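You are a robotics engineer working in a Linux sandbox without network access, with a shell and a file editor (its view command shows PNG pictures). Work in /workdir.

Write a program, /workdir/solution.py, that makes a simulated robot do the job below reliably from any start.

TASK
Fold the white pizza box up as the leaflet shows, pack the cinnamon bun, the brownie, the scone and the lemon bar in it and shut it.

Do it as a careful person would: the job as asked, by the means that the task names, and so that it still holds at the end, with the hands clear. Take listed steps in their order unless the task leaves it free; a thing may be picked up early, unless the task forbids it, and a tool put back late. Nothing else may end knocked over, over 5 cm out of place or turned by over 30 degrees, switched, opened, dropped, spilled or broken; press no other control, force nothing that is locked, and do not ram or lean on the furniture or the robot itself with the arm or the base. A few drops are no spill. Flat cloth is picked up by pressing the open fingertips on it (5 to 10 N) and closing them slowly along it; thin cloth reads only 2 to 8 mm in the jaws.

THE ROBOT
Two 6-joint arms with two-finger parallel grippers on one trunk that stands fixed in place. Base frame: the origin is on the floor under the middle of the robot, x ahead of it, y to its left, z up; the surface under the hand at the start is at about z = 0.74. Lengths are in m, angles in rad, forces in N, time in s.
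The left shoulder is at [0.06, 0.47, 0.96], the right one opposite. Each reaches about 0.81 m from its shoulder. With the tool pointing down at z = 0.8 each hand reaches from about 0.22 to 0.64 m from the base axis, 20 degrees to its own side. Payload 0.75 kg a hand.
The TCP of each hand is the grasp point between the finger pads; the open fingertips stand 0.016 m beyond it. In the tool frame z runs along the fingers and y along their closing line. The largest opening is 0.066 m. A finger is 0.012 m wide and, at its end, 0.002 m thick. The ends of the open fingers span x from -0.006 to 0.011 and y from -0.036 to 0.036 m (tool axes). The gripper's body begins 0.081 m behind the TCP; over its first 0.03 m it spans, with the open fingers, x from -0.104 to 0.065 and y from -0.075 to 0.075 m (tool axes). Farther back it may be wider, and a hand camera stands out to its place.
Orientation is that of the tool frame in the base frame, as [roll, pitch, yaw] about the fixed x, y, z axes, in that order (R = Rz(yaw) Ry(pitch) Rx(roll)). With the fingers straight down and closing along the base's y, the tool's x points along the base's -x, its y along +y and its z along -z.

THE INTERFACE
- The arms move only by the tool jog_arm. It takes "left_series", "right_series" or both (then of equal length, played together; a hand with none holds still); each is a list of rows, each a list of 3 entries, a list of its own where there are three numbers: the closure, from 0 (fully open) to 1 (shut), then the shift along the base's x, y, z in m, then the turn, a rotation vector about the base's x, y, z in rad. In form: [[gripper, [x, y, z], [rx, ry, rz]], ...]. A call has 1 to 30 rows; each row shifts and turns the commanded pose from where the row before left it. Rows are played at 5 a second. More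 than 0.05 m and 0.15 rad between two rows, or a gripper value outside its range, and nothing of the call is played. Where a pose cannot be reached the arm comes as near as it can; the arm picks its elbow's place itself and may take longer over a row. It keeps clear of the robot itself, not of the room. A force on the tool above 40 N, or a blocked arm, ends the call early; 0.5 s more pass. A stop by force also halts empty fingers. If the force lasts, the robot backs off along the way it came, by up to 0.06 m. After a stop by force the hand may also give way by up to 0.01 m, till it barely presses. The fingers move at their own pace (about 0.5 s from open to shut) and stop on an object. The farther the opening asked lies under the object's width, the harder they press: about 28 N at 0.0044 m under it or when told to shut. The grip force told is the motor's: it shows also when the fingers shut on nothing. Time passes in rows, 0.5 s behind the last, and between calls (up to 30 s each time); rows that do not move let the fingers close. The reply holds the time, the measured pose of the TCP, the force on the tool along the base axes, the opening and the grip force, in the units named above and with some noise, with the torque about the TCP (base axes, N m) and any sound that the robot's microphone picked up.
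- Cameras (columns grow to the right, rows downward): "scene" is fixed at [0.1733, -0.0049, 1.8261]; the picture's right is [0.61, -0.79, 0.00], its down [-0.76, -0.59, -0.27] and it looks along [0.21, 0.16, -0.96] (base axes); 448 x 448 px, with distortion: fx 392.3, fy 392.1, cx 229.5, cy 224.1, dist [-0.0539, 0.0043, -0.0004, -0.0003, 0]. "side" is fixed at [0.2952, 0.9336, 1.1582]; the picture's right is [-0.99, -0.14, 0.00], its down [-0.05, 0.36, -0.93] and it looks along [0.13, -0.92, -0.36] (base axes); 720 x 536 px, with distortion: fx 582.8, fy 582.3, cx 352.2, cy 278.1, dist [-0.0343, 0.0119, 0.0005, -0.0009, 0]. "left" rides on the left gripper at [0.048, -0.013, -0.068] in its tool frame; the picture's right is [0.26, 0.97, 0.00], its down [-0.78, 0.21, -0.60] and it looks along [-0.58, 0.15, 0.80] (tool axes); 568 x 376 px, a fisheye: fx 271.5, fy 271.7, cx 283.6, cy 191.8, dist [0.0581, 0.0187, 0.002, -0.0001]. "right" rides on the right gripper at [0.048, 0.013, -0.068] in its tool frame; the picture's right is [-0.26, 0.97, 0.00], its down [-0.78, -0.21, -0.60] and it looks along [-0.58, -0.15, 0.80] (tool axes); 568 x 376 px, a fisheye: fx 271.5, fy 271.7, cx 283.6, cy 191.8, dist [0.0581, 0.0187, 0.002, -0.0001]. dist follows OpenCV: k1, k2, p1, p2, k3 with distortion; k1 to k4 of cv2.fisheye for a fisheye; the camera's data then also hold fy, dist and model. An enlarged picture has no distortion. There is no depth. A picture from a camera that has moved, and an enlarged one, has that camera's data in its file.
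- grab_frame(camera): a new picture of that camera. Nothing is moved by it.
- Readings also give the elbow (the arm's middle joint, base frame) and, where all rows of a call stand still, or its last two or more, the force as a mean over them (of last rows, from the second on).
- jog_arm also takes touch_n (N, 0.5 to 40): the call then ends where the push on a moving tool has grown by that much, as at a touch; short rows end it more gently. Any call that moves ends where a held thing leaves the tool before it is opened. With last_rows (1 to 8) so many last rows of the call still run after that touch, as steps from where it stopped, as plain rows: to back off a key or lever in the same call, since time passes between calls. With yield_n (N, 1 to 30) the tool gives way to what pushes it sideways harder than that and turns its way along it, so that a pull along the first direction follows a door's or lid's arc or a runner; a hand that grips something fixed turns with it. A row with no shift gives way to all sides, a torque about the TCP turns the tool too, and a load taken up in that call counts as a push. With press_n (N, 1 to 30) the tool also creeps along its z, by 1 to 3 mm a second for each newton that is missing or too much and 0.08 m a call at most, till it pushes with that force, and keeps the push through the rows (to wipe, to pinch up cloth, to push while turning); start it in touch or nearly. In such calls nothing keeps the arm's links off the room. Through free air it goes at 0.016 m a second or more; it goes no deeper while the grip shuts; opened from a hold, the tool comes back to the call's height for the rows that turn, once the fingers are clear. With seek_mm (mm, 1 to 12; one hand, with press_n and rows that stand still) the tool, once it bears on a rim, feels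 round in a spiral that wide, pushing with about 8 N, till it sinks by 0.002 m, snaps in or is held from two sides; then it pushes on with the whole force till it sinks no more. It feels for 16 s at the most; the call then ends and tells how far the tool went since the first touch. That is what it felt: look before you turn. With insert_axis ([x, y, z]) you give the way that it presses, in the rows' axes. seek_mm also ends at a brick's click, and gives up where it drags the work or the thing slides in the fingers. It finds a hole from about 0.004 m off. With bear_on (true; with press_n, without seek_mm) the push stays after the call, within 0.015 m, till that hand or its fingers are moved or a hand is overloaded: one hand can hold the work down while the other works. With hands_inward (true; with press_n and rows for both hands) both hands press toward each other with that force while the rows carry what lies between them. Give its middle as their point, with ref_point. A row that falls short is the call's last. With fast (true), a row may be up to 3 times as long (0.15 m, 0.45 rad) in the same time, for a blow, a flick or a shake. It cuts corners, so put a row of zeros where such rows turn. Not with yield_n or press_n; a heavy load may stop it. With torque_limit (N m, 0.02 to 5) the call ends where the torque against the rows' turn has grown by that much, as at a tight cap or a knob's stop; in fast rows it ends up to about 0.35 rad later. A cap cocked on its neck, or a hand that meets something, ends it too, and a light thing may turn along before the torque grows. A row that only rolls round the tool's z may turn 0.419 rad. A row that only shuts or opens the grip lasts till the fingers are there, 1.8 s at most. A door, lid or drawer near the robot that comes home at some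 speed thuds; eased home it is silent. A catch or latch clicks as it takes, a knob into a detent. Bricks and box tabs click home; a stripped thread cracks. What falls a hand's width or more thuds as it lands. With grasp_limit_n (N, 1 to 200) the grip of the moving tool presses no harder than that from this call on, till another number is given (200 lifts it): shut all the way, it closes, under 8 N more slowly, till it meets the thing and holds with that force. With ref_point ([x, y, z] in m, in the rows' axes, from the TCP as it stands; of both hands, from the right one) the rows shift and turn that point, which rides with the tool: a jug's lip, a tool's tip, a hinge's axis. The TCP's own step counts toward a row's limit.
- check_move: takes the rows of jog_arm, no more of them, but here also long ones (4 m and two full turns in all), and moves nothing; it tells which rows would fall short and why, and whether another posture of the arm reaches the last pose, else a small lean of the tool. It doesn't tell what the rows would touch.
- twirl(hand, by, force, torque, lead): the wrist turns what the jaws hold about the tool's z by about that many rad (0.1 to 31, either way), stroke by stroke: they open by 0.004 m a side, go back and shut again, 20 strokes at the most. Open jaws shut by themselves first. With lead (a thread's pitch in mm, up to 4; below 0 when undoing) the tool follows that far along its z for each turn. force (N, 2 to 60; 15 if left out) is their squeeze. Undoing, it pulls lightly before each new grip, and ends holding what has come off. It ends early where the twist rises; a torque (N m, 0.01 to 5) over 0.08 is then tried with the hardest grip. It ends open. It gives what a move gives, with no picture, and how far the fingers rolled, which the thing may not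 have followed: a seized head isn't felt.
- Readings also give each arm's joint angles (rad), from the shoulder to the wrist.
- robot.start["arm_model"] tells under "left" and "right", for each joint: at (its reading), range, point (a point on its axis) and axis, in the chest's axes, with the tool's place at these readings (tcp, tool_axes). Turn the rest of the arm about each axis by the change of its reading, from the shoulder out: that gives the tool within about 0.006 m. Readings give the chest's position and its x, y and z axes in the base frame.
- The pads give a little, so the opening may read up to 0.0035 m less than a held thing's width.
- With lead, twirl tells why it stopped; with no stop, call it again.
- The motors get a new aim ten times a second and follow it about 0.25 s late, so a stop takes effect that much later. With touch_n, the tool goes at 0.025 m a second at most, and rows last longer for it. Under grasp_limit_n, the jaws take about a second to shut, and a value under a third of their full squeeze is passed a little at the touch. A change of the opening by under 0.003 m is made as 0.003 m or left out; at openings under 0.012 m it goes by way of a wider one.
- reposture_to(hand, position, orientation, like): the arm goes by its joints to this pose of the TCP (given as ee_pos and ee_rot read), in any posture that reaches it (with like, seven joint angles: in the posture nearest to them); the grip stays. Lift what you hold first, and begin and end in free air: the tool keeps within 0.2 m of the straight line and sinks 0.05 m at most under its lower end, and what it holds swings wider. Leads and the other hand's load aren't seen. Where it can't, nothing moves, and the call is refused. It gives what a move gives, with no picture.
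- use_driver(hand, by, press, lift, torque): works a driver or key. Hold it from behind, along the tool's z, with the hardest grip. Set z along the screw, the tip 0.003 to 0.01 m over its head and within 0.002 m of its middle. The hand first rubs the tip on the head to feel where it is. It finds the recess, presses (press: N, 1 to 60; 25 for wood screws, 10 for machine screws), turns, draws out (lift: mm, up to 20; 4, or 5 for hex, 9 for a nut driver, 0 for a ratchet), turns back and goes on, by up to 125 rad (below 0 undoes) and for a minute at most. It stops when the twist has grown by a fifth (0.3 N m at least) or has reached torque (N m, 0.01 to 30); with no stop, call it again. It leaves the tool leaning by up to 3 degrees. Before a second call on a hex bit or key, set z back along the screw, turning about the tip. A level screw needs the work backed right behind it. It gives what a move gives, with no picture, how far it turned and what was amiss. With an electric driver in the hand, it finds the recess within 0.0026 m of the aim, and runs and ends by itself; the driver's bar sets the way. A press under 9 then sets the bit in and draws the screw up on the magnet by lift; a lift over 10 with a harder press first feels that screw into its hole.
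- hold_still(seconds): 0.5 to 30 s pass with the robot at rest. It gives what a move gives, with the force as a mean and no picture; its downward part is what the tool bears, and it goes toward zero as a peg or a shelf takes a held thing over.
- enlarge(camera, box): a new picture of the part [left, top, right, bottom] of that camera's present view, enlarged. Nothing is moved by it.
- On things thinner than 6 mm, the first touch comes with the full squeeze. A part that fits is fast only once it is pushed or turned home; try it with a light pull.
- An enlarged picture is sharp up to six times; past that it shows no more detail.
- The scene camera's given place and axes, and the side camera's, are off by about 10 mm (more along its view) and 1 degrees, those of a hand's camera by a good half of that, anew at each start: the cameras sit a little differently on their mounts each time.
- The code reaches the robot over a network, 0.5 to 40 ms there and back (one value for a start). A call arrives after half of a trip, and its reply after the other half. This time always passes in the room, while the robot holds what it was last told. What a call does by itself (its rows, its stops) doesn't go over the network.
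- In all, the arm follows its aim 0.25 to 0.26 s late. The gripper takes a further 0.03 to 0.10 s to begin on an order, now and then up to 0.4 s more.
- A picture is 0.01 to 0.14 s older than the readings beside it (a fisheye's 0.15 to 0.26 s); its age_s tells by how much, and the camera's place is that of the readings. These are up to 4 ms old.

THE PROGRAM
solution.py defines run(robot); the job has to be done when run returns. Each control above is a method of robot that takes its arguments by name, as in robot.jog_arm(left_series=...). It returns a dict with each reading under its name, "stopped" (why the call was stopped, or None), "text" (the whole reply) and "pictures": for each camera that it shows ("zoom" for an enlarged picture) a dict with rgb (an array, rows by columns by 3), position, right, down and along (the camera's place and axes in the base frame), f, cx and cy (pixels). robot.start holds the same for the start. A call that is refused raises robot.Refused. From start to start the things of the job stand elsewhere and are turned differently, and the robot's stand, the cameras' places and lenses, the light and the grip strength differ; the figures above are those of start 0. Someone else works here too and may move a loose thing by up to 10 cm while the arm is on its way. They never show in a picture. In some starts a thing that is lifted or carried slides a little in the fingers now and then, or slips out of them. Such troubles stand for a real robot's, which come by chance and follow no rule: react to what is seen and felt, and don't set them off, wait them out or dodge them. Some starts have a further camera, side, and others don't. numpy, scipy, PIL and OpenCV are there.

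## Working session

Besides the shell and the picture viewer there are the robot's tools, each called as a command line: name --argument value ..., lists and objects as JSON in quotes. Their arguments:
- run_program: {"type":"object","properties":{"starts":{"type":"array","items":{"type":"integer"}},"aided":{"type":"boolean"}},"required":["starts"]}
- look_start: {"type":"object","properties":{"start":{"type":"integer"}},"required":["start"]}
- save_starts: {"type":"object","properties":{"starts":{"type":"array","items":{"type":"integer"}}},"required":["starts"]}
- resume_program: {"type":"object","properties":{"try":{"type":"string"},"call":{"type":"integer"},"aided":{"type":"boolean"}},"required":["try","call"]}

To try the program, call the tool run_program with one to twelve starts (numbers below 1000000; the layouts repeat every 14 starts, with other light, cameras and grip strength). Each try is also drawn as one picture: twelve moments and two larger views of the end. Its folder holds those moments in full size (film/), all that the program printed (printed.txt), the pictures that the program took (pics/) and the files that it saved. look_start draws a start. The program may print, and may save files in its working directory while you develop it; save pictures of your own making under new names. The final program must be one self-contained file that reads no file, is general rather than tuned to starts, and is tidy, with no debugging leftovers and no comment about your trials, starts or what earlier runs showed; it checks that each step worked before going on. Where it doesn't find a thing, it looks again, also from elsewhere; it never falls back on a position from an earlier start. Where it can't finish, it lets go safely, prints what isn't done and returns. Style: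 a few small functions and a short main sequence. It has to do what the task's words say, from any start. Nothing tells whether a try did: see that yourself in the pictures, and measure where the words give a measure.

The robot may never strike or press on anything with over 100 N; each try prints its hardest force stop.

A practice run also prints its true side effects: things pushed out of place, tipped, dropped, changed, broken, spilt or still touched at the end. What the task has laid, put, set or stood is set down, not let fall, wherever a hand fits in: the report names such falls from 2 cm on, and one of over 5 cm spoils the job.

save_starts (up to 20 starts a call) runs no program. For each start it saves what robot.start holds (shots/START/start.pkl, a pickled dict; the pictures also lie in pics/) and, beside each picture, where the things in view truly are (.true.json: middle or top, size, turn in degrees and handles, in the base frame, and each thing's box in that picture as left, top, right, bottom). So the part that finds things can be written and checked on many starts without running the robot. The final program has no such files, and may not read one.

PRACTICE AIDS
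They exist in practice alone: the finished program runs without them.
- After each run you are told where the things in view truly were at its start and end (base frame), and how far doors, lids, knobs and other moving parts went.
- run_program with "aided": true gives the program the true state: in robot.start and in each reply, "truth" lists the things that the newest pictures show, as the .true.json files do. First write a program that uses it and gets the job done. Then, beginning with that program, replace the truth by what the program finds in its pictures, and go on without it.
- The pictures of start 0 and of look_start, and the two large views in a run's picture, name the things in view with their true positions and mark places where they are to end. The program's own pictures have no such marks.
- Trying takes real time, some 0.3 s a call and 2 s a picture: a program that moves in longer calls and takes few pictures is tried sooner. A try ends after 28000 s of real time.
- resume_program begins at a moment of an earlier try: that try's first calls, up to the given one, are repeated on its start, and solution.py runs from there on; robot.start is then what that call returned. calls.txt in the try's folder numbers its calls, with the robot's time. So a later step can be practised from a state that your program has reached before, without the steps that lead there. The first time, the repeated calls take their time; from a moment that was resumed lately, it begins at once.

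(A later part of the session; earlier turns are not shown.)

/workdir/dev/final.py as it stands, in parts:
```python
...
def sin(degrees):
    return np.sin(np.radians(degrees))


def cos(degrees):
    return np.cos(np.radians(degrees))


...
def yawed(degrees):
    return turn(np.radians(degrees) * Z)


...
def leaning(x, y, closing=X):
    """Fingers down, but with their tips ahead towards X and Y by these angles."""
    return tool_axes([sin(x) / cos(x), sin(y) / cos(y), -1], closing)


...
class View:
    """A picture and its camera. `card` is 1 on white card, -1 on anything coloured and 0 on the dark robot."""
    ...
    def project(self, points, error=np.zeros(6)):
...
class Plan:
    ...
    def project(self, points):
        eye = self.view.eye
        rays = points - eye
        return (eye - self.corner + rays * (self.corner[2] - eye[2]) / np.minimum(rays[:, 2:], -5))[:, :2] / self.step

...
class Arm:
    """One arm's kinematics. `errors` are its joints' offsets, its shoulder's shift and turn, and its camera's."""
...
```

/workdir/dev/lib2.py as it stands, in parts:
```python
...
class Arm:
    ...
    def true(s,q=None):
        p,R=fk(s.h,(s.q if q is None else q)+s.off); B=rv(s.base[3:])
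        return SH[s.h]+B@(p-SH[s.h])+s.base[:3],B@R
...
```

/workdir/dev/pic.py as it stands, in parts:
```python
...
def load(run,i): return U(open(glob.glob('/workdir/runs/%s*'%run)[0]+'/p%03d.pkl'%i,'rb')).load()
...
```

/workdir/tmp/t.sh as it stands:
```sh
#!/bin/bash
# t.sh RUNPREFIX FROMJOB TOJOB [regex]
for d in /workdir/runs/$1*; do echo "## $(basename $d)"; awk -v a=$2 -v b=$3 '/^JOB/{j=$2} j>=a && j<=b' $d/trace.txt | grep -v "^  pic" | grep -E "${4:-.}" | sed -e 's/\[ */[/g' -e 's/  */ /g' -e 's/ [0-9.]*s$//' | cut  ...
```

```bash
cd /workdir && tmp/t.sh 064 19 22 "JOB|food|!!|>>|pack|carry" | cut -c1-150 | grep -v "swing" | awk '/^##/{print} /!!/{for(i=1;i<=n;i++)print b[i]; print; n=0; next} /^JOB/{n=0} {b[++n]=$0}'; tmp/t.sh 064_start42 5 5
```

```text
## 064_start35
JOB 21 pack the brownie call 401
 food brownie 0.91 [481.5 252.2 750. ] 0 err [3.5 0.2] yaw 93.0 tilt 0
 food brownie 0.88 [481.5 251.2 750. ] 0 err [3.5 -0.8] yaw 93.0 tilt 0
c404 835s pack:1281 | l e[0 0 0] F[6 -3 0] o65.8
c405 836s pack:1282 | l e[1 -1 0] F[5 -3 -1] o65.8 | r e[-1 0 -3] F[1 0 0] o0.0
 food brownie 0.02 [448.5 218.2 750. ] 40 err [-44.5 -99.8] yaw 93.0 tilt 0
 !! Failed('the brownie is not under the hand')
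## 064_start41
JOB 20 pack the lemon bar call 375
 food lemon bar 0.72 [383.1 370.8 750. ] 150 err [1.1 -0.2] yaw 151.0 tilt 0
 food lemon bar 0.72 [383.1 371.8 750. ] 150 err [1.1 0.8] yaw 151.0 tilt 0
c378 785s pack:1281 | l e[0 1 -1] F[-2 -1 -2] o65.9
c379 786s pack:1282 | l e[0 0 -2] F[-1 0 -2] o65.9 | r e[0 0 -1] F[-1 0 0] o0.0
 food lemon bar 0.80 [385.1 370.8 750. ] 150 err [3.1 -0.2] yaw 151.0 tilt 0
c381 788s pack:1286 | l e[-3 2 -1] F[-1 0 -2] o65.9
c382 793s pack:1287 | l e[-6 2 -3] F[1 1 -1] o0.0
 !! Failed('the lemon bar is not in the fingers')
## 064_start42
JOB 19 pack the cinnamon bun call 399
 food cinnamon bun 0.94 [449.6 369.1 750. ] 0 err [8.6 -5.9] yaw 114.0 tilt 0
 food cinnamon bun 0.93 [449.6 369.1 750. ] 0 err [8.6 -5.9] yaw 114.0 tilt 0
c402 849s pack:1281 | l e[-1 -1 0] F[4 0 0] o66.0
c403 850s pack:1282 | l e[-1 -1 -1] F[5 0 0] o66.0 | r e[-1 0 -2] F[0 0 -1] o0.0
 food cinnamon bun 0.72 [451.6 363.1 750. ] 0 err [10.6 -11.9] yaw 114.0 tilt 0
c405 852s pack:1286 | l e[-4 -1 -1] F[-2 0 -2] o66.0
c406 858s pack:1287 | l e[-7 -1 -4] F[2 -1 -2] o0.4
 !! Failed('the cinnamon bun is not in the fingers')
## 064_start42
JOB 5 fold the far side wall call 134
c135 222s start_far_side:921 | l e[0 -1 2] F[4 -5 -2] o40.0 | r e[0 0 3] F[6 5 -1] o40.3
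 L40 [405.4 -122.1 -2.7] moved [-0.2 0.3 0. ] mis 0.04 err [2.4 -4.1 -0.7]
c137 225s start_far_side:923 | l e[1 -3 3] F[2 -2 -2] o40.0 | r e[-4 -3 3] F[7 6 -26] o40.0
c138 228s start_far_side:924 | l e[1 -3 2] F[3 -2 -3] o2.2
c139 230s start_far_side:925 | l e[-7 -1 -4] F[2 -1 1] o0.0
 >> stopped in row 8 (left hand): the held thing left the tool; the commanded pose is now the measured one
c140 232s start_far_side:925 | l e[-7 -1 -4] F[1 -1 1] o0.0 | r e[-4 -3 4] F[3 1 -1] o40.3
c141 232s start_far_side:925 | l e[0 -2 4] F[6 -6 0] o0.0 | r e[-3 -3 4] F[5 6 -29] o40.3
c142 237s start_far_side:926 | l e[2 -2 6] F[6 -5 -1] o0.0 | r e[-3 -3 4] F[5 4 -31] o40.0
c143 238s start_far_side:927 | l e[0 2 -4] F[-5 5 4] o0.0
c144 240s start_far_side:928 | r e[-1 0 -1] F[-1 0 3] o40.3
c145 243s start_far_side:929 | l e[1 2 -5] F[-4 4 4] o36.1
c146 247s start_far_side:930 | l e[0 -1 -1] F[5 -6 -2] o44.0 | r e[-1 1 -2] F[7 5 0] o50.4
 L41 [387.2 -114.7 1.7] moved [-18.2 7.5 4.4] mis 0.09 err [1.2 -3.7 -1.3] NS=88/78 FS=13/2
c148 250s fold_side:950 | l e[2 3 1] F[1 -4 -28] o44.0 | r e[-2 -2 -2] F[-1 3 -9] o49.5
c149 254s fold_side:953 | l e[1 0 0] F[7 -6 -20] o44.0 | r e[-11 -2 -12] F[-1 0 -8] o19.1
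c150 262s fold_side:955 | l e[2 1 0] F[7 -6 -21] o44.0 | r e[-11 -2 -11] F[-1 0 -9] o19.4
c151 264s fold_side:957 | l e[2 0 0] F[0 -3 -14] o44.0 | r e[-2 0 -4] F[1 -1 2] o49.7
c152 266s fold_side:959 | l e[1 0 -2] F[1 0 2] o44.0 | r e[-1 0 -3] F[0 -2 4] o49.7
c153 269s fold_side:960 | l e[-1 1 -4] F[-2 2 -3] o44.0 | r e[-3 -1 -2] F[-3 -2 -2] o49.7
c154 270s reposture:546 | l e[-4 1 -5] F[3 -2 3] o44.0
c155 271s reposture:546 | r e[-3 -1 -4] F[2 1 2] o49.7
 L42 [381.2 -119.1 -1.2] moved [-6. -4.4 -3. ] mis 0.07 err [1.2 -4.1 -1.2] NS=88/79 FS=8/? FFE=-2/? FBE=-1/1
 !! not yet
c157 276s slide:841 | l e[1 1 0] F[3 -4 -1] o49.9 | r e[0 -1 -1] F[2 3 0] o45.8
 L43 [380.9 -119.5 -1.4] moved [-0.3 -0.4 -0.1] mis 0.08 err [0.9 -4.5 -1.4] NS=88/79
c159 278s slide:843 | l e[-3 3 -3] F[0 0 -1] o49.9 | r e[-2 -3 -1] F[-1 0 -2] o45.8
c160 279s slide:845 | l e[-4 5 -1] F[6 -9 -25] o48.6 | r e[-4 -6 -1] F[3 6 -20] o45.1
c161 281s slide:855 | l e[3 4 1] F[-2 -3 -19] o50.2 | r e[-4 3 1] F[2 0 -16] o45.3
c162 283s slide:856 | l e[3 -3 2] F[-1 0 4] o49.9 | r e[0 4 1] F[0 1 3] o45.8
 L44 [401. -123. 0.] moved [-2. 9. 0.] mis 0.11 err [2. -5. -1.] NS=88/79
c164 287s start_far_side:921 | l e[1 2 -2] F[0 0 -1] o39.2 | r e[2 0 2] F[7 4 0] o39.8
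 L45 [400.4 -122.6 0.1] moved [-0.6 0.5 0. ] mis 0.08 err [1.4 -4.6 -0.9] NS=88/79
c166 290s start_far_side:923 | l e[1 -2 2] F[3 -4 -4] o39.2 | r e[-1 -2 4] F[2 2 -27] o39.6
c167 293s start_far_side:924 | l e[1 -2 0] F[2 -2 -2] o2.2
c168 295s start_far_side:925 | l e[4 -1 4] F[4 -3 5] o2.4
c169 300s start_far_side:926 | l e[4 0 3] F[4 -2 2] o2.4 | r e[-1 -2 5] F[2 1 -26] o39.2
c170 301s start_far_side:927 | l e[2 0 1] F[-7 9 5] o2.2
c171 303s start_far_side:928 | r e[4 0 2] F[0 -1 4] o39.8
c172 306s start_far_side:929 | l e[-1 2 -1] F[-3 4 4] o36.3
c173 309s start_far_side:930 | l e[0 0 3] F[5 -5 -2] o44.2 | r e[0 3 2] F[9 5 0] o49.7
 L46 [401.7 -119.4 -0.3] moved [1.3 3.2 -0.4] mis 0.03 err [1.7 -4.4 -1.3] NFE=-27/-22
c175 312s fold_side:950 | l e[-2 2 1] F[-2 1 -27] o44.2 | r e[-1 -1 -1] F[1 0 -2] o49.7
c176 317s fold_side:953 | l e[-3 1 1] F[6 -2 -17] o44.2 | r e[7 -1 10] F[-5 0 -18] o20.5
c177 324s fold_side:955 | l e[-3 1 0] F[5 -3 -18] o44.2 | r e[5 -1 6] F[-4 -1 -15] o20.5
c178 326s fold_side:957 | l e[-2 1 2] F[2 -3 -11] o44.2 | r e[2 0 0] F[0 1 3] o50.6
c179 328s fold_side:959 | l e[-2 0 3] F[0 0 3] o44.2 | r e[1 0 0] F[0 -1 3] o50.6
c180 332s fold_side:960 | l e[1 2 1] F[-2 1 -2] o44.2 | r e[-1 -1 1] F[-1 -1 -2] o50.6
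c181 332s reposture:546 | l e[-1 1 -1] F[0 -1 -2] o44.2
c182 333s reposture:546 | r e[-1 0 -2] F[-1 0 -1] o50.6
 L47 [401.6 -119.2 -0.3] moved [-0.1 0.2 0. ] mis 0.04 err [1.6 -4.2 -1.3] FS=87/? FFE=-16/? FBE=-16/-15
```

```bash
cd /workdir && tmp/t.sh 064_start41 20 20 | sed -n 10,40p;  tmp/t.sh 064_start42 19 20 | sed -n 8,60p; grep -A3 fit_arms runs/064_start42/trace.txt; grep -c . runs/064_start42/trace.txt; grep "  pic" runs/064_start42/trace.txt | sed -n '88,100p'
```

```text
c382 793s pack:1287 | l e[-6 2 -3] F[1 1 -1] o0.0
 !! Failed('the lemon bar is not in the fingers')
c383 796s let_go:1352 | r e[2 -2 -2] F[1 2 4] o14.1
c384 797s let_go:1353 | r e[-1 -1 2] F[-3 -1 -1] o14.1
c385 798s reposture:546 | r e[-1 0 0] F[0 -1 -2] o14.1
c386 800s let_go:1352 | l e[1 0 2] F[0 0 3] o14.1
c387 802s let_go:1353 | l e[0 -1 3] F[1 2 3] o14.1
c388 803s reposture:546 | l e[-1 -1 0] F[0 1 -2] o14.1
 L87 [388.5 19.6 0.1] moved [-0.6 0.3 0.1] mis 0.04 err [3.5 -0.4 0.1] back=40/? NW=88/94 FW=102/93
 food lemon bar 0.69 [434.1 333.2 750. ] 150 err [2.1 0.2] yaw 152.0 tilt 0
 food lemon bar 0.70 [434.1 334.2 750. ] 150 err [2.1 1.2] yaw 152.0 tilt 0
c391 807s pack:1281 | l e[0 0 0] F[3 -2 -1] o65.7
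c392 808s pack:1282 | l e[1 -1 -1] F[4 -2 -2] o65.7 | r e[-1 0 -2] F[0 0 0] o14.1
 food lemon bar 0.80 [435.1 333.2 750. ] 150 err [3.1 0.2] yaw 152.0 tilt 0
c394 810s pack:1286 | l e[-1 1 -1] F[-1 1 -2] o65.7
c395 814s pack:1287 | l e[-3 -1 -2] F[-1 0 -2] o37.2
c396 818s carry:1277 | l e[-3 -1 1] F[7 -8 0] o37.2
 L90 [388.3 19.2 0. ] moved [-0.2 -0.3 -0. ] mis 0.05 err [3.3 -0.8 0. ] FW=102/93
c398 820s carry:1277 | l e[-2 0 0] F[2 0 -1] o37.2
c399 821s carry:1277 | l e[-2 -1 1] F[0 2 -2] o37.2
c400 824s pack:1293 | l e[-2 -1 0] F[0 0 3] o45.2
c401 827s pack:1294 | l e[-1 -1 1] F[-3 1 -2] o45.2
c402 828s reposture:546 | l e[-1 0 -1] F[0 0 -1] o45.2
 L91 [390.2 19.9 0. ] moved [1.9 0.6 -0. ] mis 0.04 err [3.2 -0.1 0. ] back=40/? NW=88/94 FW=102/93
 food lemon bar 0.61 [421.3 -27.3 750. ] 95 err [0.3 -1.3] yaw 92.0 tilt 0
 food lemon bar 0.63 [423.3 -25.3 743. ] 95 err [2.3 0.7] yaw 92.0 tilt 0
 food cinnamon bun 0.72 [451.6 363.1 750. ] 0 err [10.6 -11.9] yaw 114.0 tilt 0
c405 852s pack:1286 | l e[-4 -1 -1] F[-2 0 -2] o66.0
c406 858s pack:1287 | l e[-7 -1 -4] F[2 -1 -2] o0.4
 !! Failed('the cinnamon bun is not in the fingers')
c407 860s let_go:1352 | r e[1 -1 -1] F[1 1 4] o14.1
c408 861s let_go:1353 | r e[0 -1 2] F[-2 0 -1] o14.1
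c409 862s reposture:546 | r e[0 0 0] F[0 -1 -2] o14.1
c410 864s let_go:1352 | l e[2 0 1] F[0 -1 2] o14.3
c411 866s let_go:1353 | l e[-1 0 1] F[-2 0 -2] o14.3
c412 867s reposture:546 | l e[-1 1 -1] F[-1 -2 -2] o14.3
 L86 [388.3 21.8 0. ] moved [0. 0. -0.1] mis 0.06 err [3.3 -5.2 -1. ] back=39/?
 food cinnamon bun 0.93 [448.1 327.1 750. ] 0 err [9.1 -5.9] yaw 104.0 tilt 0
 food cinnamon bun 0.92 [448.1 328.1 750. ] 0 err [9.1 -4.9] yaw 104.0 tilt 0
c415 871s pack:1281 | l e[-2 2 -1] F[3 -2 -1] o66.0
c416 872s pack:1282 | l e[-1 1 -1] F[4 0 -1] o66.0 | r e[-1 0 -2] F[-1 0 -2] o14.1
 food cinnamon bun 0.75 [449.1 322.1 750. ] 0 err [10.1 -10.9] yaw 104.0 tilt 0
c418 874s pack:1286 | l e[-5 1 -2] F[1 0 -2] o66.0
c419 878s pack:1287 | l e[-4 0 -2] F[1 0 -3] o46.2
c420 881s carry:1277 | l e[-1 -1 1] F[4 -5 -1] o46.2
 L89 [388.2 21.5 0. ] moved [-0.1 -0.3 0. ] mis 0.04 err [3.2 -5.5 -1. ]
c422 883s carry:1277 | l e[-2 0 -1] F[-1 -1 -2] o46.2
c423 884s carry:1277 | l e[-2 0 -1] F[0 0 -2] o46.2
c424 894s pack:1293 | l e[0 -2 2] F[0 0 3] o60.7
c425 898s pack:1294 | l e[0 0 0] F[-1 1 -2] o60.7
c426 899s reposture:546 | l e[-2 0 -1] F[0 0 -1] o60.7
 L90 [380.3 22.8 0.9] moved [-7.9 1.3 0.9] mis 0.07 err [4.3 -5.2 -1.1] back=39/?
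 food cinnamon bun 0.96 [355.2 -14.5 750. ] 0 err [2.2 -4.5] yaw 105.0 tilt 0
 food cinnamon bun 0.96 [356.2 -15.5 743. ] 0 err [3.2 -5.5] yaw 105.0 tilt 0
JOB 20 pack the lemon bar call 428
 L92 [380.3 22.9 0.9] moved [-0. 0.1 0. ] mis 0.07 err [4.3 -5.1 -1.1] back=39/?
 food lemon bar 0.87 [364.1 331.6 750. ] 20 err [8.1 -4.4] yaw -161.0 tilt 0
 food lemon bar 0.86 [365.1 331.6 750. ] 20 err [9.1 -4.4] yaw -161.0 tilt 0
c431 904s pack:1281 | l e[0 2 0] F[3 -1 0] o65.8
c432 905s pack:1282 | l e[1 1 0] F[2 -2 -2] o65.8 | r e[-2 -1 -3] F[0 0 0] o14.1
 food lemon bar 0.66 [361.1 330.6 750. ] 20 err [5.1 -5.4] yaw -161.0 tilt 0
c434 906s pack:1286 | l e[-5 1 -2] F[-1 1 -1] o65.8
c435 911s pack:1287 | l e[-8 1 -4] F[3 -2 -2] o37.2
c436 914s carry:1277 | l e[-1 -1 0] F[5 -7 0] o37.2
 L95 [380.2 22.8 0.9] moved [-0. -0. -0.] mis 0.09 err [4.2 -5.2 -1.1]
c438 916s carry:1277 | l e[-1 0 -1] F[-1 1 -1] o37.2
c439 917s carry:1277 | l e[-1 -1 -1] F[-1 1 -1] o37.2
c440 919s pack:1293 | l e[1 -3 1] F[0 0 2] o45.1
c441 923s pack:1294 | l e[-1 -1 0] F[-1 1 -2] o45.1
c442 924s reposture:546 | l e[-2 0 -1] F[0 1 0] o45.1
 L96 [382.6 22.8 0.8] moved [2.4 -0.1 -0.1] mis 0.07 err [3.6 -5.2 -1.2] back=38/?
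 food lemon bar 0.70 [416.2 -10.2 750. ] 90 err [3.2 -4.2] yaw -90.0 tilt 0
 food lemon bar 0.69 [417.2 -11.2 743. ] 90 err [4.2 -5.2] yaw -90.0 tilt 0
  fit_arms 0.47 19 gauge [-7.3 29.8  0. ]
    left [   1.4    0.4    3.   -36.   -33.1 -160.5    1.5   -0.2   -1.     3.8   -5.3    0.1  -13.4    0.9    9.3   -3.7   -1.4   -1.7]
    right [-28.2  -1.2  -7.   52.8  26.2  40.5  -0.3  -3.   -1.4   4.6   3.   -1.1   5.6   7.1   1.8   7.3  -1.7   0.2]
JOB 3 place the blank call 91 145s
683
  pic 88 call 417 left pack:1282
  pic 89 call 421 scene look:679
  pic 90 call 427 scene look:679
  pic 91 call 428 scene locate:1248
  pic 92 call 429 scene look:679
  pic 93 call 430 scene locate:1248
  pic 94 call 433 left pack:1282
  pic 95 call 437 scene look:679
  pic 96 call 443 scene look:679
  pic 97 call 444 scene locate:1248
  pic 98 call 445 scene look:679
  pic 99 call 446 scene locate:1248
  pic 100 call 449 left pack:1282
```

```bash
cd /workdir && python3 dev/feas.py "[[4],[5],[6,7],[8,9],[10,11],[12,13,14,15],[16,17],[18],[23]]" "range(360,461,10)" "range(-180,-19,20)" "range(-36,13,8)"; python3 -c "
import json
for n in (8,9,10,12):
    d=json.load(open(f'shots/{n}/pics/000_scene.true.json'))
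    T=d['things'] if 'things' in d else d
    print(n,[ (k,v) for k,v in (T.items() if isinstance(T,dict) else [(t['name'],t) for t in T]) if 'pizza' not in k and ('board' in k or 'leaf' in k or 'cloth' in k or 'towel' in k)])
"
```

```text
[4] fold the near side wall yaws [-36, -28, -20, -12, -4, 4, 12] x [360, 370, 380, 390, 400, 410, 420, 430, 440, 450, 460]
 -180 wwwwwwwwwww wwwwwwwwwww wwwwwwwwwww wwwwwLLLLLL PPPPPLLLLLL PPPPLLLLLLL PPPP..LLLLL
 -160 wwwwwwwwwww wwwwwwwwwww wwwwwwwwwww wwwwwLLLLLL PPPPPLLLLLL PPPP...LLLL PPPP.....LL
 -140 wwwwwwwwwww wwwwwwwwwww wwwwwwwwwww wwwwwwLLLLL PPPPP.LLLLL PPPP.....LL PPPP.......
 -120 wwwwwwwwwww wwwwwwwwwww wwwwwwwwwww wwwwwwwLLLL wPPPP...LLL PPPP....... PPPP.......
 -100 wwwwwwwwwww wwwwwwwwwww wwwwwwwwwww wwwwwwwLLLL wPPPP.....L PPPP....... PPPP.......
  -80 wwwwwwwwwww wwwwwwwwwww wwwwwwwwwww wwwwwwww.LL wPPPP...... PPPP....... PPPP.......
  -60 wwwwwwwwwww wwwwwwwwwww wwwwwwwwwww wwwwwwwww.L wwPPP...... PPPP....... PPPP.......
  -40 wwwwwwwwwww wwwwwwwwwww wwwwwwwwwww wwwwwwwww.. wwPPP...... PPPP....... PPPP.......
  -20 PwwwwwwwRRR wwwwwwwwwww wwwwwwwwwww wwwwwwwwww. wwPPP...... PPPP....... PPPP.......
[5] fold the far side wall yaws [-36, -28, -20, -12, -4, 4, 12] x [360, 370, 380, 390, 400, 410, 420, 430, 440, 450, 460]
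 -180 LLLLLLLLLLL LLLLLLLLLLL LLLLLLLLLLL LLLLLLLLLLL ..LLLLLLLLL P....LLLLLR PP.....LLRR
 -160 LLLLLLLLLLL LLLLLLLLLLL LLLLLLLLLLL .LLLLLLLLLL .....LLLLLL P.......LRR PPss....RRR
 -140 LLLLLLLLLLL LLLLLLLLLLL LLLLLLLLLLL ...LLLLLLLL .......LLLR P.......RRR PPss...RRRR
 -120 LLLLLLLLLLL LLLLLLLLLLL .LLLLLLLLLL .....LLLLLL .........RR P......RRRR PPss.RRRRRR
 -100 LLLLLLLLLLL LLLLLLLLLLL ...LLLLLLLL .......LLLL ........RRR P.....RRRRR PPs.RRRRRRR
  -80 LLLLLLLLLLL .LLLLLLLLLL .....LLLLLL ........LRR .......RRRR P....RRRRRR PP.RRRRRRRR
  -60 LLLLLLLLLLL ...LLLLLLLL ......LLLLL ........RRR ......RRRRR P..RRRRRRRR PRRRRRRRRRR
  -40 .LLLLLLLLLL ....LLLLLLL ........LRR .......RRRR ....RRRRRRR P.RRRRRRRRR RRRRRRRRRRR
  -20 w.LLLLLLLLL ......LLLLL ........RRR .....RRRRRR ...RRRRRRRR RRRRRRRRRRR RRRRRRRRRRR
[6, 7] fold the far back ear yaws [-36, -28, -20, -12, -4, 4, 12] x [360, 370, 380, 390, 400, 410, 420, 430, 440, 450, 460]
 -180 wwwwwwwwwww wwwwwLLLLLL LLLLLLLLLLL LLLLLLLLLLL ...LLLLLLLL .....LLLLLL .......LLLL
 -160 wwwwwwwwwww wwwwwwwLLLL LLLLLLLLLLL ...LLLLLLLL .....LLLLLL ........LLL ..........L
 -140 wwwwwwwwwww wwwwwwwwwLL ..LLLLLLLLL .....LLLLLL ........LLL ..........L ...........
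 -120 wwwwwwwwwww wwwwwwwwwwL ww..LLLLLLL .......LLLL ..........L ........... ...........
 -100 wwwwwwwwwww wwwwwwwwwww www...LLLLL .........LL ........... ........... ...........
  -80 wwwwwwwwwww wwwwwwwwwww wwww....LLL ........... ........... ........... ...........
  -60 wwwwwwwwwww wwwwwwwwwww wwwwww....L ........... ........... ........... ..........R
  -40 wwwwwwwwwww wwwwwwwwwww wwwwwww.... ........... ........... ..........R ........RRR
  -20 wwwwwwwwwww wwwwwwwwwww wwwwwwww... ........... ..........R ........RRR .......RRRR
[8, 9] fold the far front ear yaws [-36, -28, -20, -12, -4, 4, 12] x [360, 370, 380, 390, 400, 410, 420, 430, 440, 450, 460]
 -180 LLLLLLLLLLL LLLLLLLLLLL LLLLLLLLLLL LLLLLLLLLLL LLLLLLLLLLL LLLLLLLLLLL LLLLLLLLLLL
 -160 wLLLLLLLLLL LLLLLLLLLLL LLLLLLLLLLL LLLLLLLLLLL LLLLLLLLLLL LLLLLLLLLLL PPPLLLLLLLL
 -140 wwwLLLLLLLL LLLLLLLLLLL LLLLLLLLLLL LLLLLLLLLLL LLLLLLLLLLL PPLLLLLLLLL PPPP.LLLLLL
 -120 wwwwwwLLLLL LLLLLLLLLLL LLLLLLLLLLL LLLLLLLLLLL .LLLLLLLLLL PP...LLLLLL PPPP...LLLL
 -100 wwwwwwwwLLL LLLLLLLLLLL LLLLLLLLLLL LLLLLLLLLLL ....LLLLLLL PP.....LLLL PPPP.....LL
  -80 wwwwwwwwwww LLLLLLLLLLL LLLLLLLLLLL ...LLLLLLLL ......LLLLL PP.......LL PPPP.......
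  -60 wwwwwwwwwww wwLLLLLLLLL .LLLLLLLLLL .....LLLLLL ........LLL PP........L PPPP.......
  -40 wwwwwwwwwww wwwwLLLLLLL ...LLLLLLLL ......LLLLL .........LL PP......... PPPPs......
  -20 wwwwwwwwwww wwwwwwLLLLL ....LLLLLLL ........LLL ........... PP......... PPPPss.....
[10, 11] raise the front wall yaws [-36, -28, -20, -12, -4, 4, 12] x [360, 370, 380, 390, 400, 410, 420, 430, 440, 450, 460]
 -180 wwwwwwwwwww wwwwwwwwwww wwwwwLLLLLL LLLLLLLLLLL LLLLLLLLLLL LLLLLLLLLLL LLLLLLLLLLL
 -160 wwwwwwwwwww wwwwwwwwwww wwwwwwwLLLL LLLLLLLLLLL LLLLLLLLLLL LLLLLLLLLLL LLLLLLLLLLL
 -140 wwwwwwwwwww wwwwwwwwwww wwwwwwwwLLL wLLLLLLLLLL LLLLLLLLLLL LLLLLLLLLLL LLLLLLLLLLL
 -120 wwwwwwwwwww wwwwwwwwwww wwwwwwwwwLL wwLLLLLLLLL LLLLLLLLLLL LLLLLLLLLLL LLLLLLLLLLL
 -100 wwwwwwwwwww wwwwwwwwwww wwwwwwwwwwL ww.LLLLLLLL ...LLLLLLLL ...LLLLLLLL ..LLLLLLLLL
  -80 wwwwwwwwwww wwwwwwwwwww wwwwwwwwwww www....LLLL .......LLLL ......LLLLL s....LLLLLL
  -60 wwwwwwwwwww wwwwwwwwwww wwwwwwwwwww wwww......L .........LL .........LL ss.......LL
  -40 wwwwwwwwwww wwwwwwwwwww wwwwwwwwwww wwwww...... ........... ........... sss........
  -20 wwwwwwwwRRR wwwwwwwwwww wwwwwwwwwww wwwww...... ........... ........... sss........
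[12, 13, 14, 15] raise the back wall yaws [-36, -28, -20, -12, -4, 4, 12] x [360, 370, 380, 390, 400, 410, 420, 430, 440, 450, 460]
 -180 PPPPPPPPPPP PPPPPPPPPPL PPPPPLLLLLL LLLLLLLLLLL LLLLLLLLLRR LLLLRRRRRRR RRRRRRRRRRR
 -160 PPPPPPPPPPP PPPPPPPPPPL PPPPPLLLLLL LLLLLLLLLLL LLLLLLLLLRR LLLLRRRRRRR RRRRRRRRRRR
 -140 PPPPPPPPPPP PPPPPPPPPPL PPPPPLLLLLL .LLLLLLLLLL .LLLLLLLLRR .LLLRRRRRRR RRRRRRRRRRR
 -120 PPPPPPPPPPP PPPPPPPPPPL PPPPPLLLLLL .....LLLLLL .....LLLLRR ....RRRRRRR RRRRRRRRRRR
 -100 PPPPPPPPPPP PPPPPPPPPPL PPPPP..LLLL ........LLL ........LRR ....RRRRRRR RRRRRRRRRRR
  -80 wPPPPPPPPPP PPPPPPPPPPL PPPPP.....L ..........L .........RR ....RRRRRRR RRRRRRRRRRR
  -60 wwwPPPPPPPP PPPPPPPPPP. PPPPP...... ........... .........RR ....RRRRRRR RRRRRRRRRRR
  -40 wwwwwwwwwww PPPPPPPPPP. PPPPP...... ........... ........RRR ...RRRRRRRR RRRRRRRRRRR
  -20 wwwwwwwwwww PPPPPPPPwww PPPPP...... ..........w ........RRR ...RRRRRRRR RRRRRRRRRRR
[16, 17] crease the far wing yaws [-36, -28, -20, -12, -4, 4, 12] x [360, 370, 380, 390, 400, 410, 420, 430, 440, 450, 460]
 -180 PPPPPPLLLLL PPPPLLLLLLL PLLLLLLLLLL LLLLLLLLLLL LLLLLLLLLLL LLLLLLLLLLL wwwwwwwwwww
 -160 PPPPPPLLLLL PPPPLLLLLLL PLLLLLLLLLL LLLLLLLLLLL LLLLLLLLLLL LLLLLLLLLLL wwwwwwwwwww
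 -140 PPPPPPLLLLL PPPPLLLLLLL P.LLLLLLLLL ..LLLLLLLLL ..LLLLLLLLL ssLLLLLLLLL sLLLLLLLLLL
 -120 PPPPPPLLLLL PPPPLLLLLLL P....LLLLLL .....LLLLLL ......LLLLL ss....LLLLL sss..LLLLLL
 -100 PPPPPPLLLLL PPPP...LLLL P.......LLL ........LLL .........LL .........LL s.....sssLL
  -80 PPPPPP..LLL PPPP.....LL P.........L ........... ........... ........... ......sssss
  -60 PPPPPP....L PPPP....... P.......... ........... ........... ........... .......ssss
  -40 PPPPPP..... PPPP....... P.......... ........... ........... ........... ..........s
  -20 PPPPPP..... PPPP....... P.......... ........... ........... ........... ..........R
[18] stand the lid up yaws [-36, -28, -20, -12, -4, 4, 12] x [360, 370, 380, 390, 400, 410, 420, 430, 440, 450, 460]
 -180 PPPPPPPPPPP PPPPPPPPPPP PPPPPPLLLLL LLLLLLLLLLL LLLLLLLLLLL LLLLLLLLLLL LLLLLLLLLLL
 -160 PPPPPPPPPPP PPPPPPPPPPP PPPPPPLLLLL LLLLLLLLLLL LLLLLLLLLLL LLLLLLLLLLL LLLLLLLLLLL
 -140 PPPPPPPPPPP PPPPPPPPPPP PPPPPPLLLLL .LLLLLLLLLL .LLLLLLLLLL .LLLLLLLLLL LLLLLLLLLLL
 -120 PPPPPPPPPPP PPPPPPPPPPP PPPPPPLLLLL .....LLLLLL .....LLLLLL .....LLLLLL ....LLLLLLL
 -100 PPPPPPPPPPP PPPPPPPPPPP PPPPPP.LLLL ........LLL ........LLL ........LLL ........LLL
  -80 wPPPPPPPPPP PPPPPPPPPPP PPPPPP....L ..........L ........... ........... ...........
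  -60 wwwPPPPPPPP PPPPPPPPPPP PPPPPP..... ........... ........... ........... ...........
  -40 RRwwwPPPPPP PPPPPPPPPPP PPPPPP..... ........... ........... ........... ...........
  -20 wRRRwwwwPPP PPPPPPPPPPP PPPPPP..... ........... ........... ........... ...........
[23] shut the lid yaws [-36, -28, -20, -12, -4, 4, 12] x [360, 370, 380, 390, 400, 410, 420, 430, 440, 450, 460]
 -180 PPPPPPPPLLL PPPPLLLLLLL LLLLLLLLLLL LLLLLLLLLLL LLLLLLLLLLL ..LLLLLLLLL ....LLLLLLL
 -160 PPPPPPPPLLL PPPPLLLLLLL LLLLLLLLLLL .LLLLLLLLLL ...LLLLLLLL .....LLLLLL .......LLLL
 -140 PPPPPPPPLLL PPPPLLLLLLL .LLLLLLLLLL ....LLLLLLL ......LLLLL ........LLL ..........L
 -120 PPPPPPPPLLL PPPPLLLLLLL ....LLLLLLL ......LLLLL .........LL ........... ...........
 -100 PPPPPPPPLLL PPPPLLLLLLL ......LLLLL ........LLL ........... ........... ...........
  -80 wPPPPPPPLLL PPPP.LLLLLL ........LLL ..........L ........... ........... ...........
  -60 wwwPPPPPLLL PPPP...LLLL ..........L ........... ........... ........... ...........
  -40 wwwwwPPPLLL PPPP.....LL ........... ........... ........... ........... ...........
  -20 wwwwwwwPLLL PPPP....... ........... ........... ........... ........... ...........
8 [('bun board', {'name': 'bun board', 'centre': [0.583, 0.088, 0.745], 'size': [0.17, 0.18, 0.01], 'yaw': 148.0, 'tilt': 0, 'foot_top_z': [0.74, 0.75], 'box': [275, 180, 363, 262]})]
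9 []
10 [('bun board', {'name': 'bun board', 'centre': [0.501, 0.016, 0.745], 'size': [0.17, 0.18, 0.01], 'yaw': 146.0, 'tilt': 0, 'foot_top_z': [0.74, 0.75], 'box': [101, 209, 204, 315]})]
12 [('bun board', {'name': 'bun board', 'centre': [0.533, 0.111, 0.745], 'size': [0.17, 0.18, 0.01], 'yaw': 30.0, 'tilt': 0, 'foot_top_z': [0.74, 0.75], 'box': [247, 277, 331, 359]})]
```

```bash
cd /workdir && cat > tmp/lf.py <<'E'
import sys,pickle; sys.path.append('dev')
import numpy as np, final as S
from scipy.optimize import least_squares
np.set_printoptions(suppress=True,precision=1,linewidth=200)
def view(n): return S.View(pickle.load(open(f'shots/{n}/start.pkl','rb'))['pictures']['scene'])
def corners(p):
    x,y,yaw,lean,L,H=p; u=np.array([S.cos(yaw),S.sin(yaw),0]); n=np.array([-u[1],u[0],0]); up=n*S.sin(lean)+S.Z*S.cos(lean); o=np.array([x,y,740])
    return dict(bl=o,br=o+L*u,tl=o+H*up,tr=o+L*u+H*up)
obs={9:dict(tl=(1133-672,143),br=(1268-672,383)),8:dict(bl=(412,568),br=(149,515),tr=(51,658)),12:dict(bl=(956-672,1171-672),br=(781-672,1037-672),tl=(862-672,1318-672)),10:dict(bl=(281,857-672))}
for n,o in obs.items():
    v=view(n); x0={9:[608,-218,-120],8:[774,-278,-150],12:[650,-140,-112],10:[623,-256,-138]}[n]
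    def f(p):
        c=corners(p); return np.r_[np.concatenate([v.project(c[k])-(np.array(px)/1.5-0.17) for k,px in o.items()]),(p[4]-420)*.3,(p[5]-297)*.3,(p[:3]-x0)*.02,(p[3]-30)*.01]
    r=least_squares(f,x0+[30,420,297]); print(n,r.x,r.cost,corners(r.x))
E
python3 tmp/lf.py
```

```text
9 [ 650.4 -240.3 -123.8   15.8  416.3  295.2] 2.016341742432773 {'bl': array([ 650.4, -240.3,  740. ]), 'br': array([ 418.5, -586.1,  740. ]), 'tl': array([ 717. , -285. , 1024.1]), 'tr': array([ 485.2, -630.8, 1024.1])}
8 [ 755.8 -267.9 -147.1   31.2  423.1  299.1] 1.2101109742162945 {'bl': array([ 755.8, -267.9,  740. ]), 'br': array([ 400.7, -497.9,  740. ]), 'tl': array([ 840. , -397.9,  995.9]), 'tr': array([ 484.9, -627.9,  995.9])}
12 [ 644.5 -134.5 -112.    49.6  425.1  296.6] 10.994248085037183 {'bl': array([ 644.5, -134.5,  740. ]), 'br': array([ 485.1, -528.6,  740. ]), 'tl': array([ 854. , -219.3,  932.1]), 'tr': array([ 694.6, -613.4,  932.1])}
10 [ 626.8 -287.1 -138.    30.   420.   297. ] 0.19695026289326625 {'bl': array([ 626.8, -287.1,  740. ]), 'br': array([ 314.7, -568.1,  740. ]), 'tl': array([ 726.2, -397.5,  997.2]), 'tr': array([ 414.1, -678.5,  997.2])}
```

look_start --start 12

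```text
clock: 0.0
left_ee_pos: [0.4312, 0.2541, 0.9762]
left_ee_rot: [3.131, -0.019, 3.138]
left_contact_force: [0.2, -0.7, 0.0]
left_torque: [-0.02, 0.01, 0.01]
left_opening: 0.066
left_grip_force: 0.0
left_joint angles: [0.527, 0.276, 0.0, 1.484, 0.0, 1.403, 0.522]
left_elbow: [0.18, 0.4001, 1.232]
right_ee_pos: [0.2703, -0.1018, 1.0655]
right_ee_rot: [-3.124, -0.01, -3.136]
right_contact_force: [0.5, 0.2, -1.1]
right_torque: [-0.02, 0.02, 0.04]
right_opening: 0.066
right_grip_force: 0.0
right_joint angles: [1.052, 0.241, 0.0, 1.236, 0.002, 1.686, 1.045]
right_elbow: [0.124, -0.358, 1.2369]
chest position: [0.0002, -0.0001, 0.9598]
chest axes: [[1.0, -0.0002, 0.0], [0.0002, 1.0, 0.0], [0.0, 0.0, 1.0]]
pictures: runs/065_start12/pics/000_scene.png, runs/065_start12/pics/000_right.png, runs/065_start12/pics/000_left.png, runs/065_start12/pics/000_side.png
```

```bash
cd /workdir && cat > tmp/pk.py <<'E'
import sys,pickle,glob,json; sys.path.append('dev')
import numpy as np, final as S
np.set_printoptions(suppress=True,precision=1,linewidth=200)
start=pickle.load(open('shots/1/start.pkl','rb')); arm=S.Arm('left',start)
for N in range(14):
    T={t['name']:t for t in pickle.load(open(glob.glob(f'runs/056_start{14+N}/parked.pkl')[0],'rb'))['truth']} if N<12 else {t['name']:t for t in json.load(open(f'shots/{N}/pics/000_scene.true.json'))['things']}
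    out=[]
    for p in S.PASTRIES:
        t=T.get(p.name)
        if not t: continue
        c=np.array(t['centre'])*1000; d=c[:2]-[60,470]; az=np.degrees(np.arctan2(d[1],d[0]))
        need=None
        for lean in range(0,60,2):
            A=S.yawed(az+90)@S.leaning(0,-lean); w=np.r_[c[:2],750+80]-A[:,2]*216-[60,470,960]; w2=np.r_[c[:2],755]-A[:,2]*216-[60,470,960]
            if max(np.linalg.norm(w),np.linalg.norm(w2))<594: need=lean; break
        out.append('%s (%d,%d) d%d az%d yaw%d lean%s'%(p.name[:3],c[0],c[1],np.linalg.norm(d),az,t['yaw'],need))
    print(N,*out,sep=' | ')
E
python3 tmp/pk.py; python3 -c "
import json
d=json.load(open('shots/12/pics/000_scene.true.json')); print(d.keys() if isinstance(d,dict) else 0); print([(t['name'],t['size']) for t in d['things'] if 'pizza' not in t['name']])"
```

```text
0 | cin (440,375) d391 az-14 yaw114 lean0 | lem (356,336) d324 az-24 yaw-161 lean0 | bro (475,293) d451 az-23 yaw120 lean0 | sco (392,254) d396 az-33 yaw134 lean0
1 | cin (442,301) d417 az-23 yaw17 lean0 | lem (414,390) d362 az-12 yaw102 lean0 | bro (356,277) d353 az-33 yaw23 lean0 | sco (328,365) d287 az-21 yaw37 lean0
2 | cin (378,405) d324 az-11 yaw90 lean0 | lem (285,404) d234 az-16 yaw175 lean0 | bro (376,316) d351 az-25 yaw96 lean0 | sco (284,315) d272 az-34 yaw110 lean0
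3 | cin (484,324) d448 az-19 yaw89 lean0 | lem (391,325) d361 az-23 yaw174 lean0 | bro (481,235) d482 az-29 yaw95 lean0 | sco (389,236) d403 az-35 yaw109 lean0
4 | cin (473,325) d437 az-19 yaw91 lean0 | lem (380,322) d352 az-24 yaw176 lean0 | bro (473,236) d474 az-29 yaw97 lean0 | sco (381,233) d399 az-36 yaw111 lean0
5 | cin (458,333) d420 az-18 yaw99 lean0 | lem (366,318) d341 az-26 yaw-176 lean0 | bro (470,245) d467 az-28 yaw105 lean0 | sco (379,230) d399 az-36 yaw119 lean0
6 | cin (328,352) d292 az-23 yaw-176 lean0 | lem (335,259) d346 az-37 yaw-91 lean0 | bro (417,355) d375 az-17 yaw-170 lean0 | sco (424,264) d418 az-29 yaw-156 lean0
7 | cin (484,341) d443 az-16 yaw87 lean0 | lem (391,345) d353 az-20 yaw172 lean0 | bro (478,252) d471 az-27 yaw93 lean0 | sco (386,256) d389 az-33 yaw107 lean0
8 | cin (597,25) d697 az-39 yaw-32 lean30 | lem (645,104) d690 az-32 yaw53 lean28 | bro (522,74) d608 az-40 yaw-26 lean6 | sco (570,152) d601 az-31 yaw-12 lean4
9 | cin (576,44) d669 az-39 yaw-36 lean22 | lem (631,120) d669 az-31 yaw49 lean22 | bro (506,98) d580 az-39 yaw-30 lean0 | sco (559,173) d580 az-30 yaw-16 lean0
10 | cin (512,-48) d687 az-48 yaw-34 lean28 | lem (563,30) d668 az-41 yaw51 lean22 | bro (440,4) d601 az-50 yaw-28 lean4 | sco (490,81) d579 az-42 yaw-14 lean0
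11 | cin (267,449) d208 az-5 yaw-171 lean0 | lem (282,357) d249 az-26 yaw-86 lean0 | bro (355,460) d295 az-1 yaw-165 lean0 | sco (370,370) d325 az-17 yaw-151 lean0
12 | cin (471,129) d534 az-39 yaw-150 lean0 | lem (518,49) d622 az-42 yaw-65 lean10 | bro (549,171) d573 az-31 yaw-144 lean0 | sco (596,92) d655 az-35 yaw-130 lean18
13 | cin (468,335) d429 az-18 yaw66 lean0 | lem (382,371) d336 az-17 yaw151 lean0 | bro (431,254) d429 az-30 yaw72 lean0 | sco (346,289) d338 az-32 yaw86 lean0
dict_keys(['time_s', 'things'])
[('cinnamon bun', [0.054, 0.054, 0.025]), ('brownie', [0.048, 0.048, 0.023]), ('scone', [0.049, 0.049, 0.027]), ('lemon bar', [0.056, 0.038, 0.019]), ('bun board', [0.17, 0.18, 0.01])]
```

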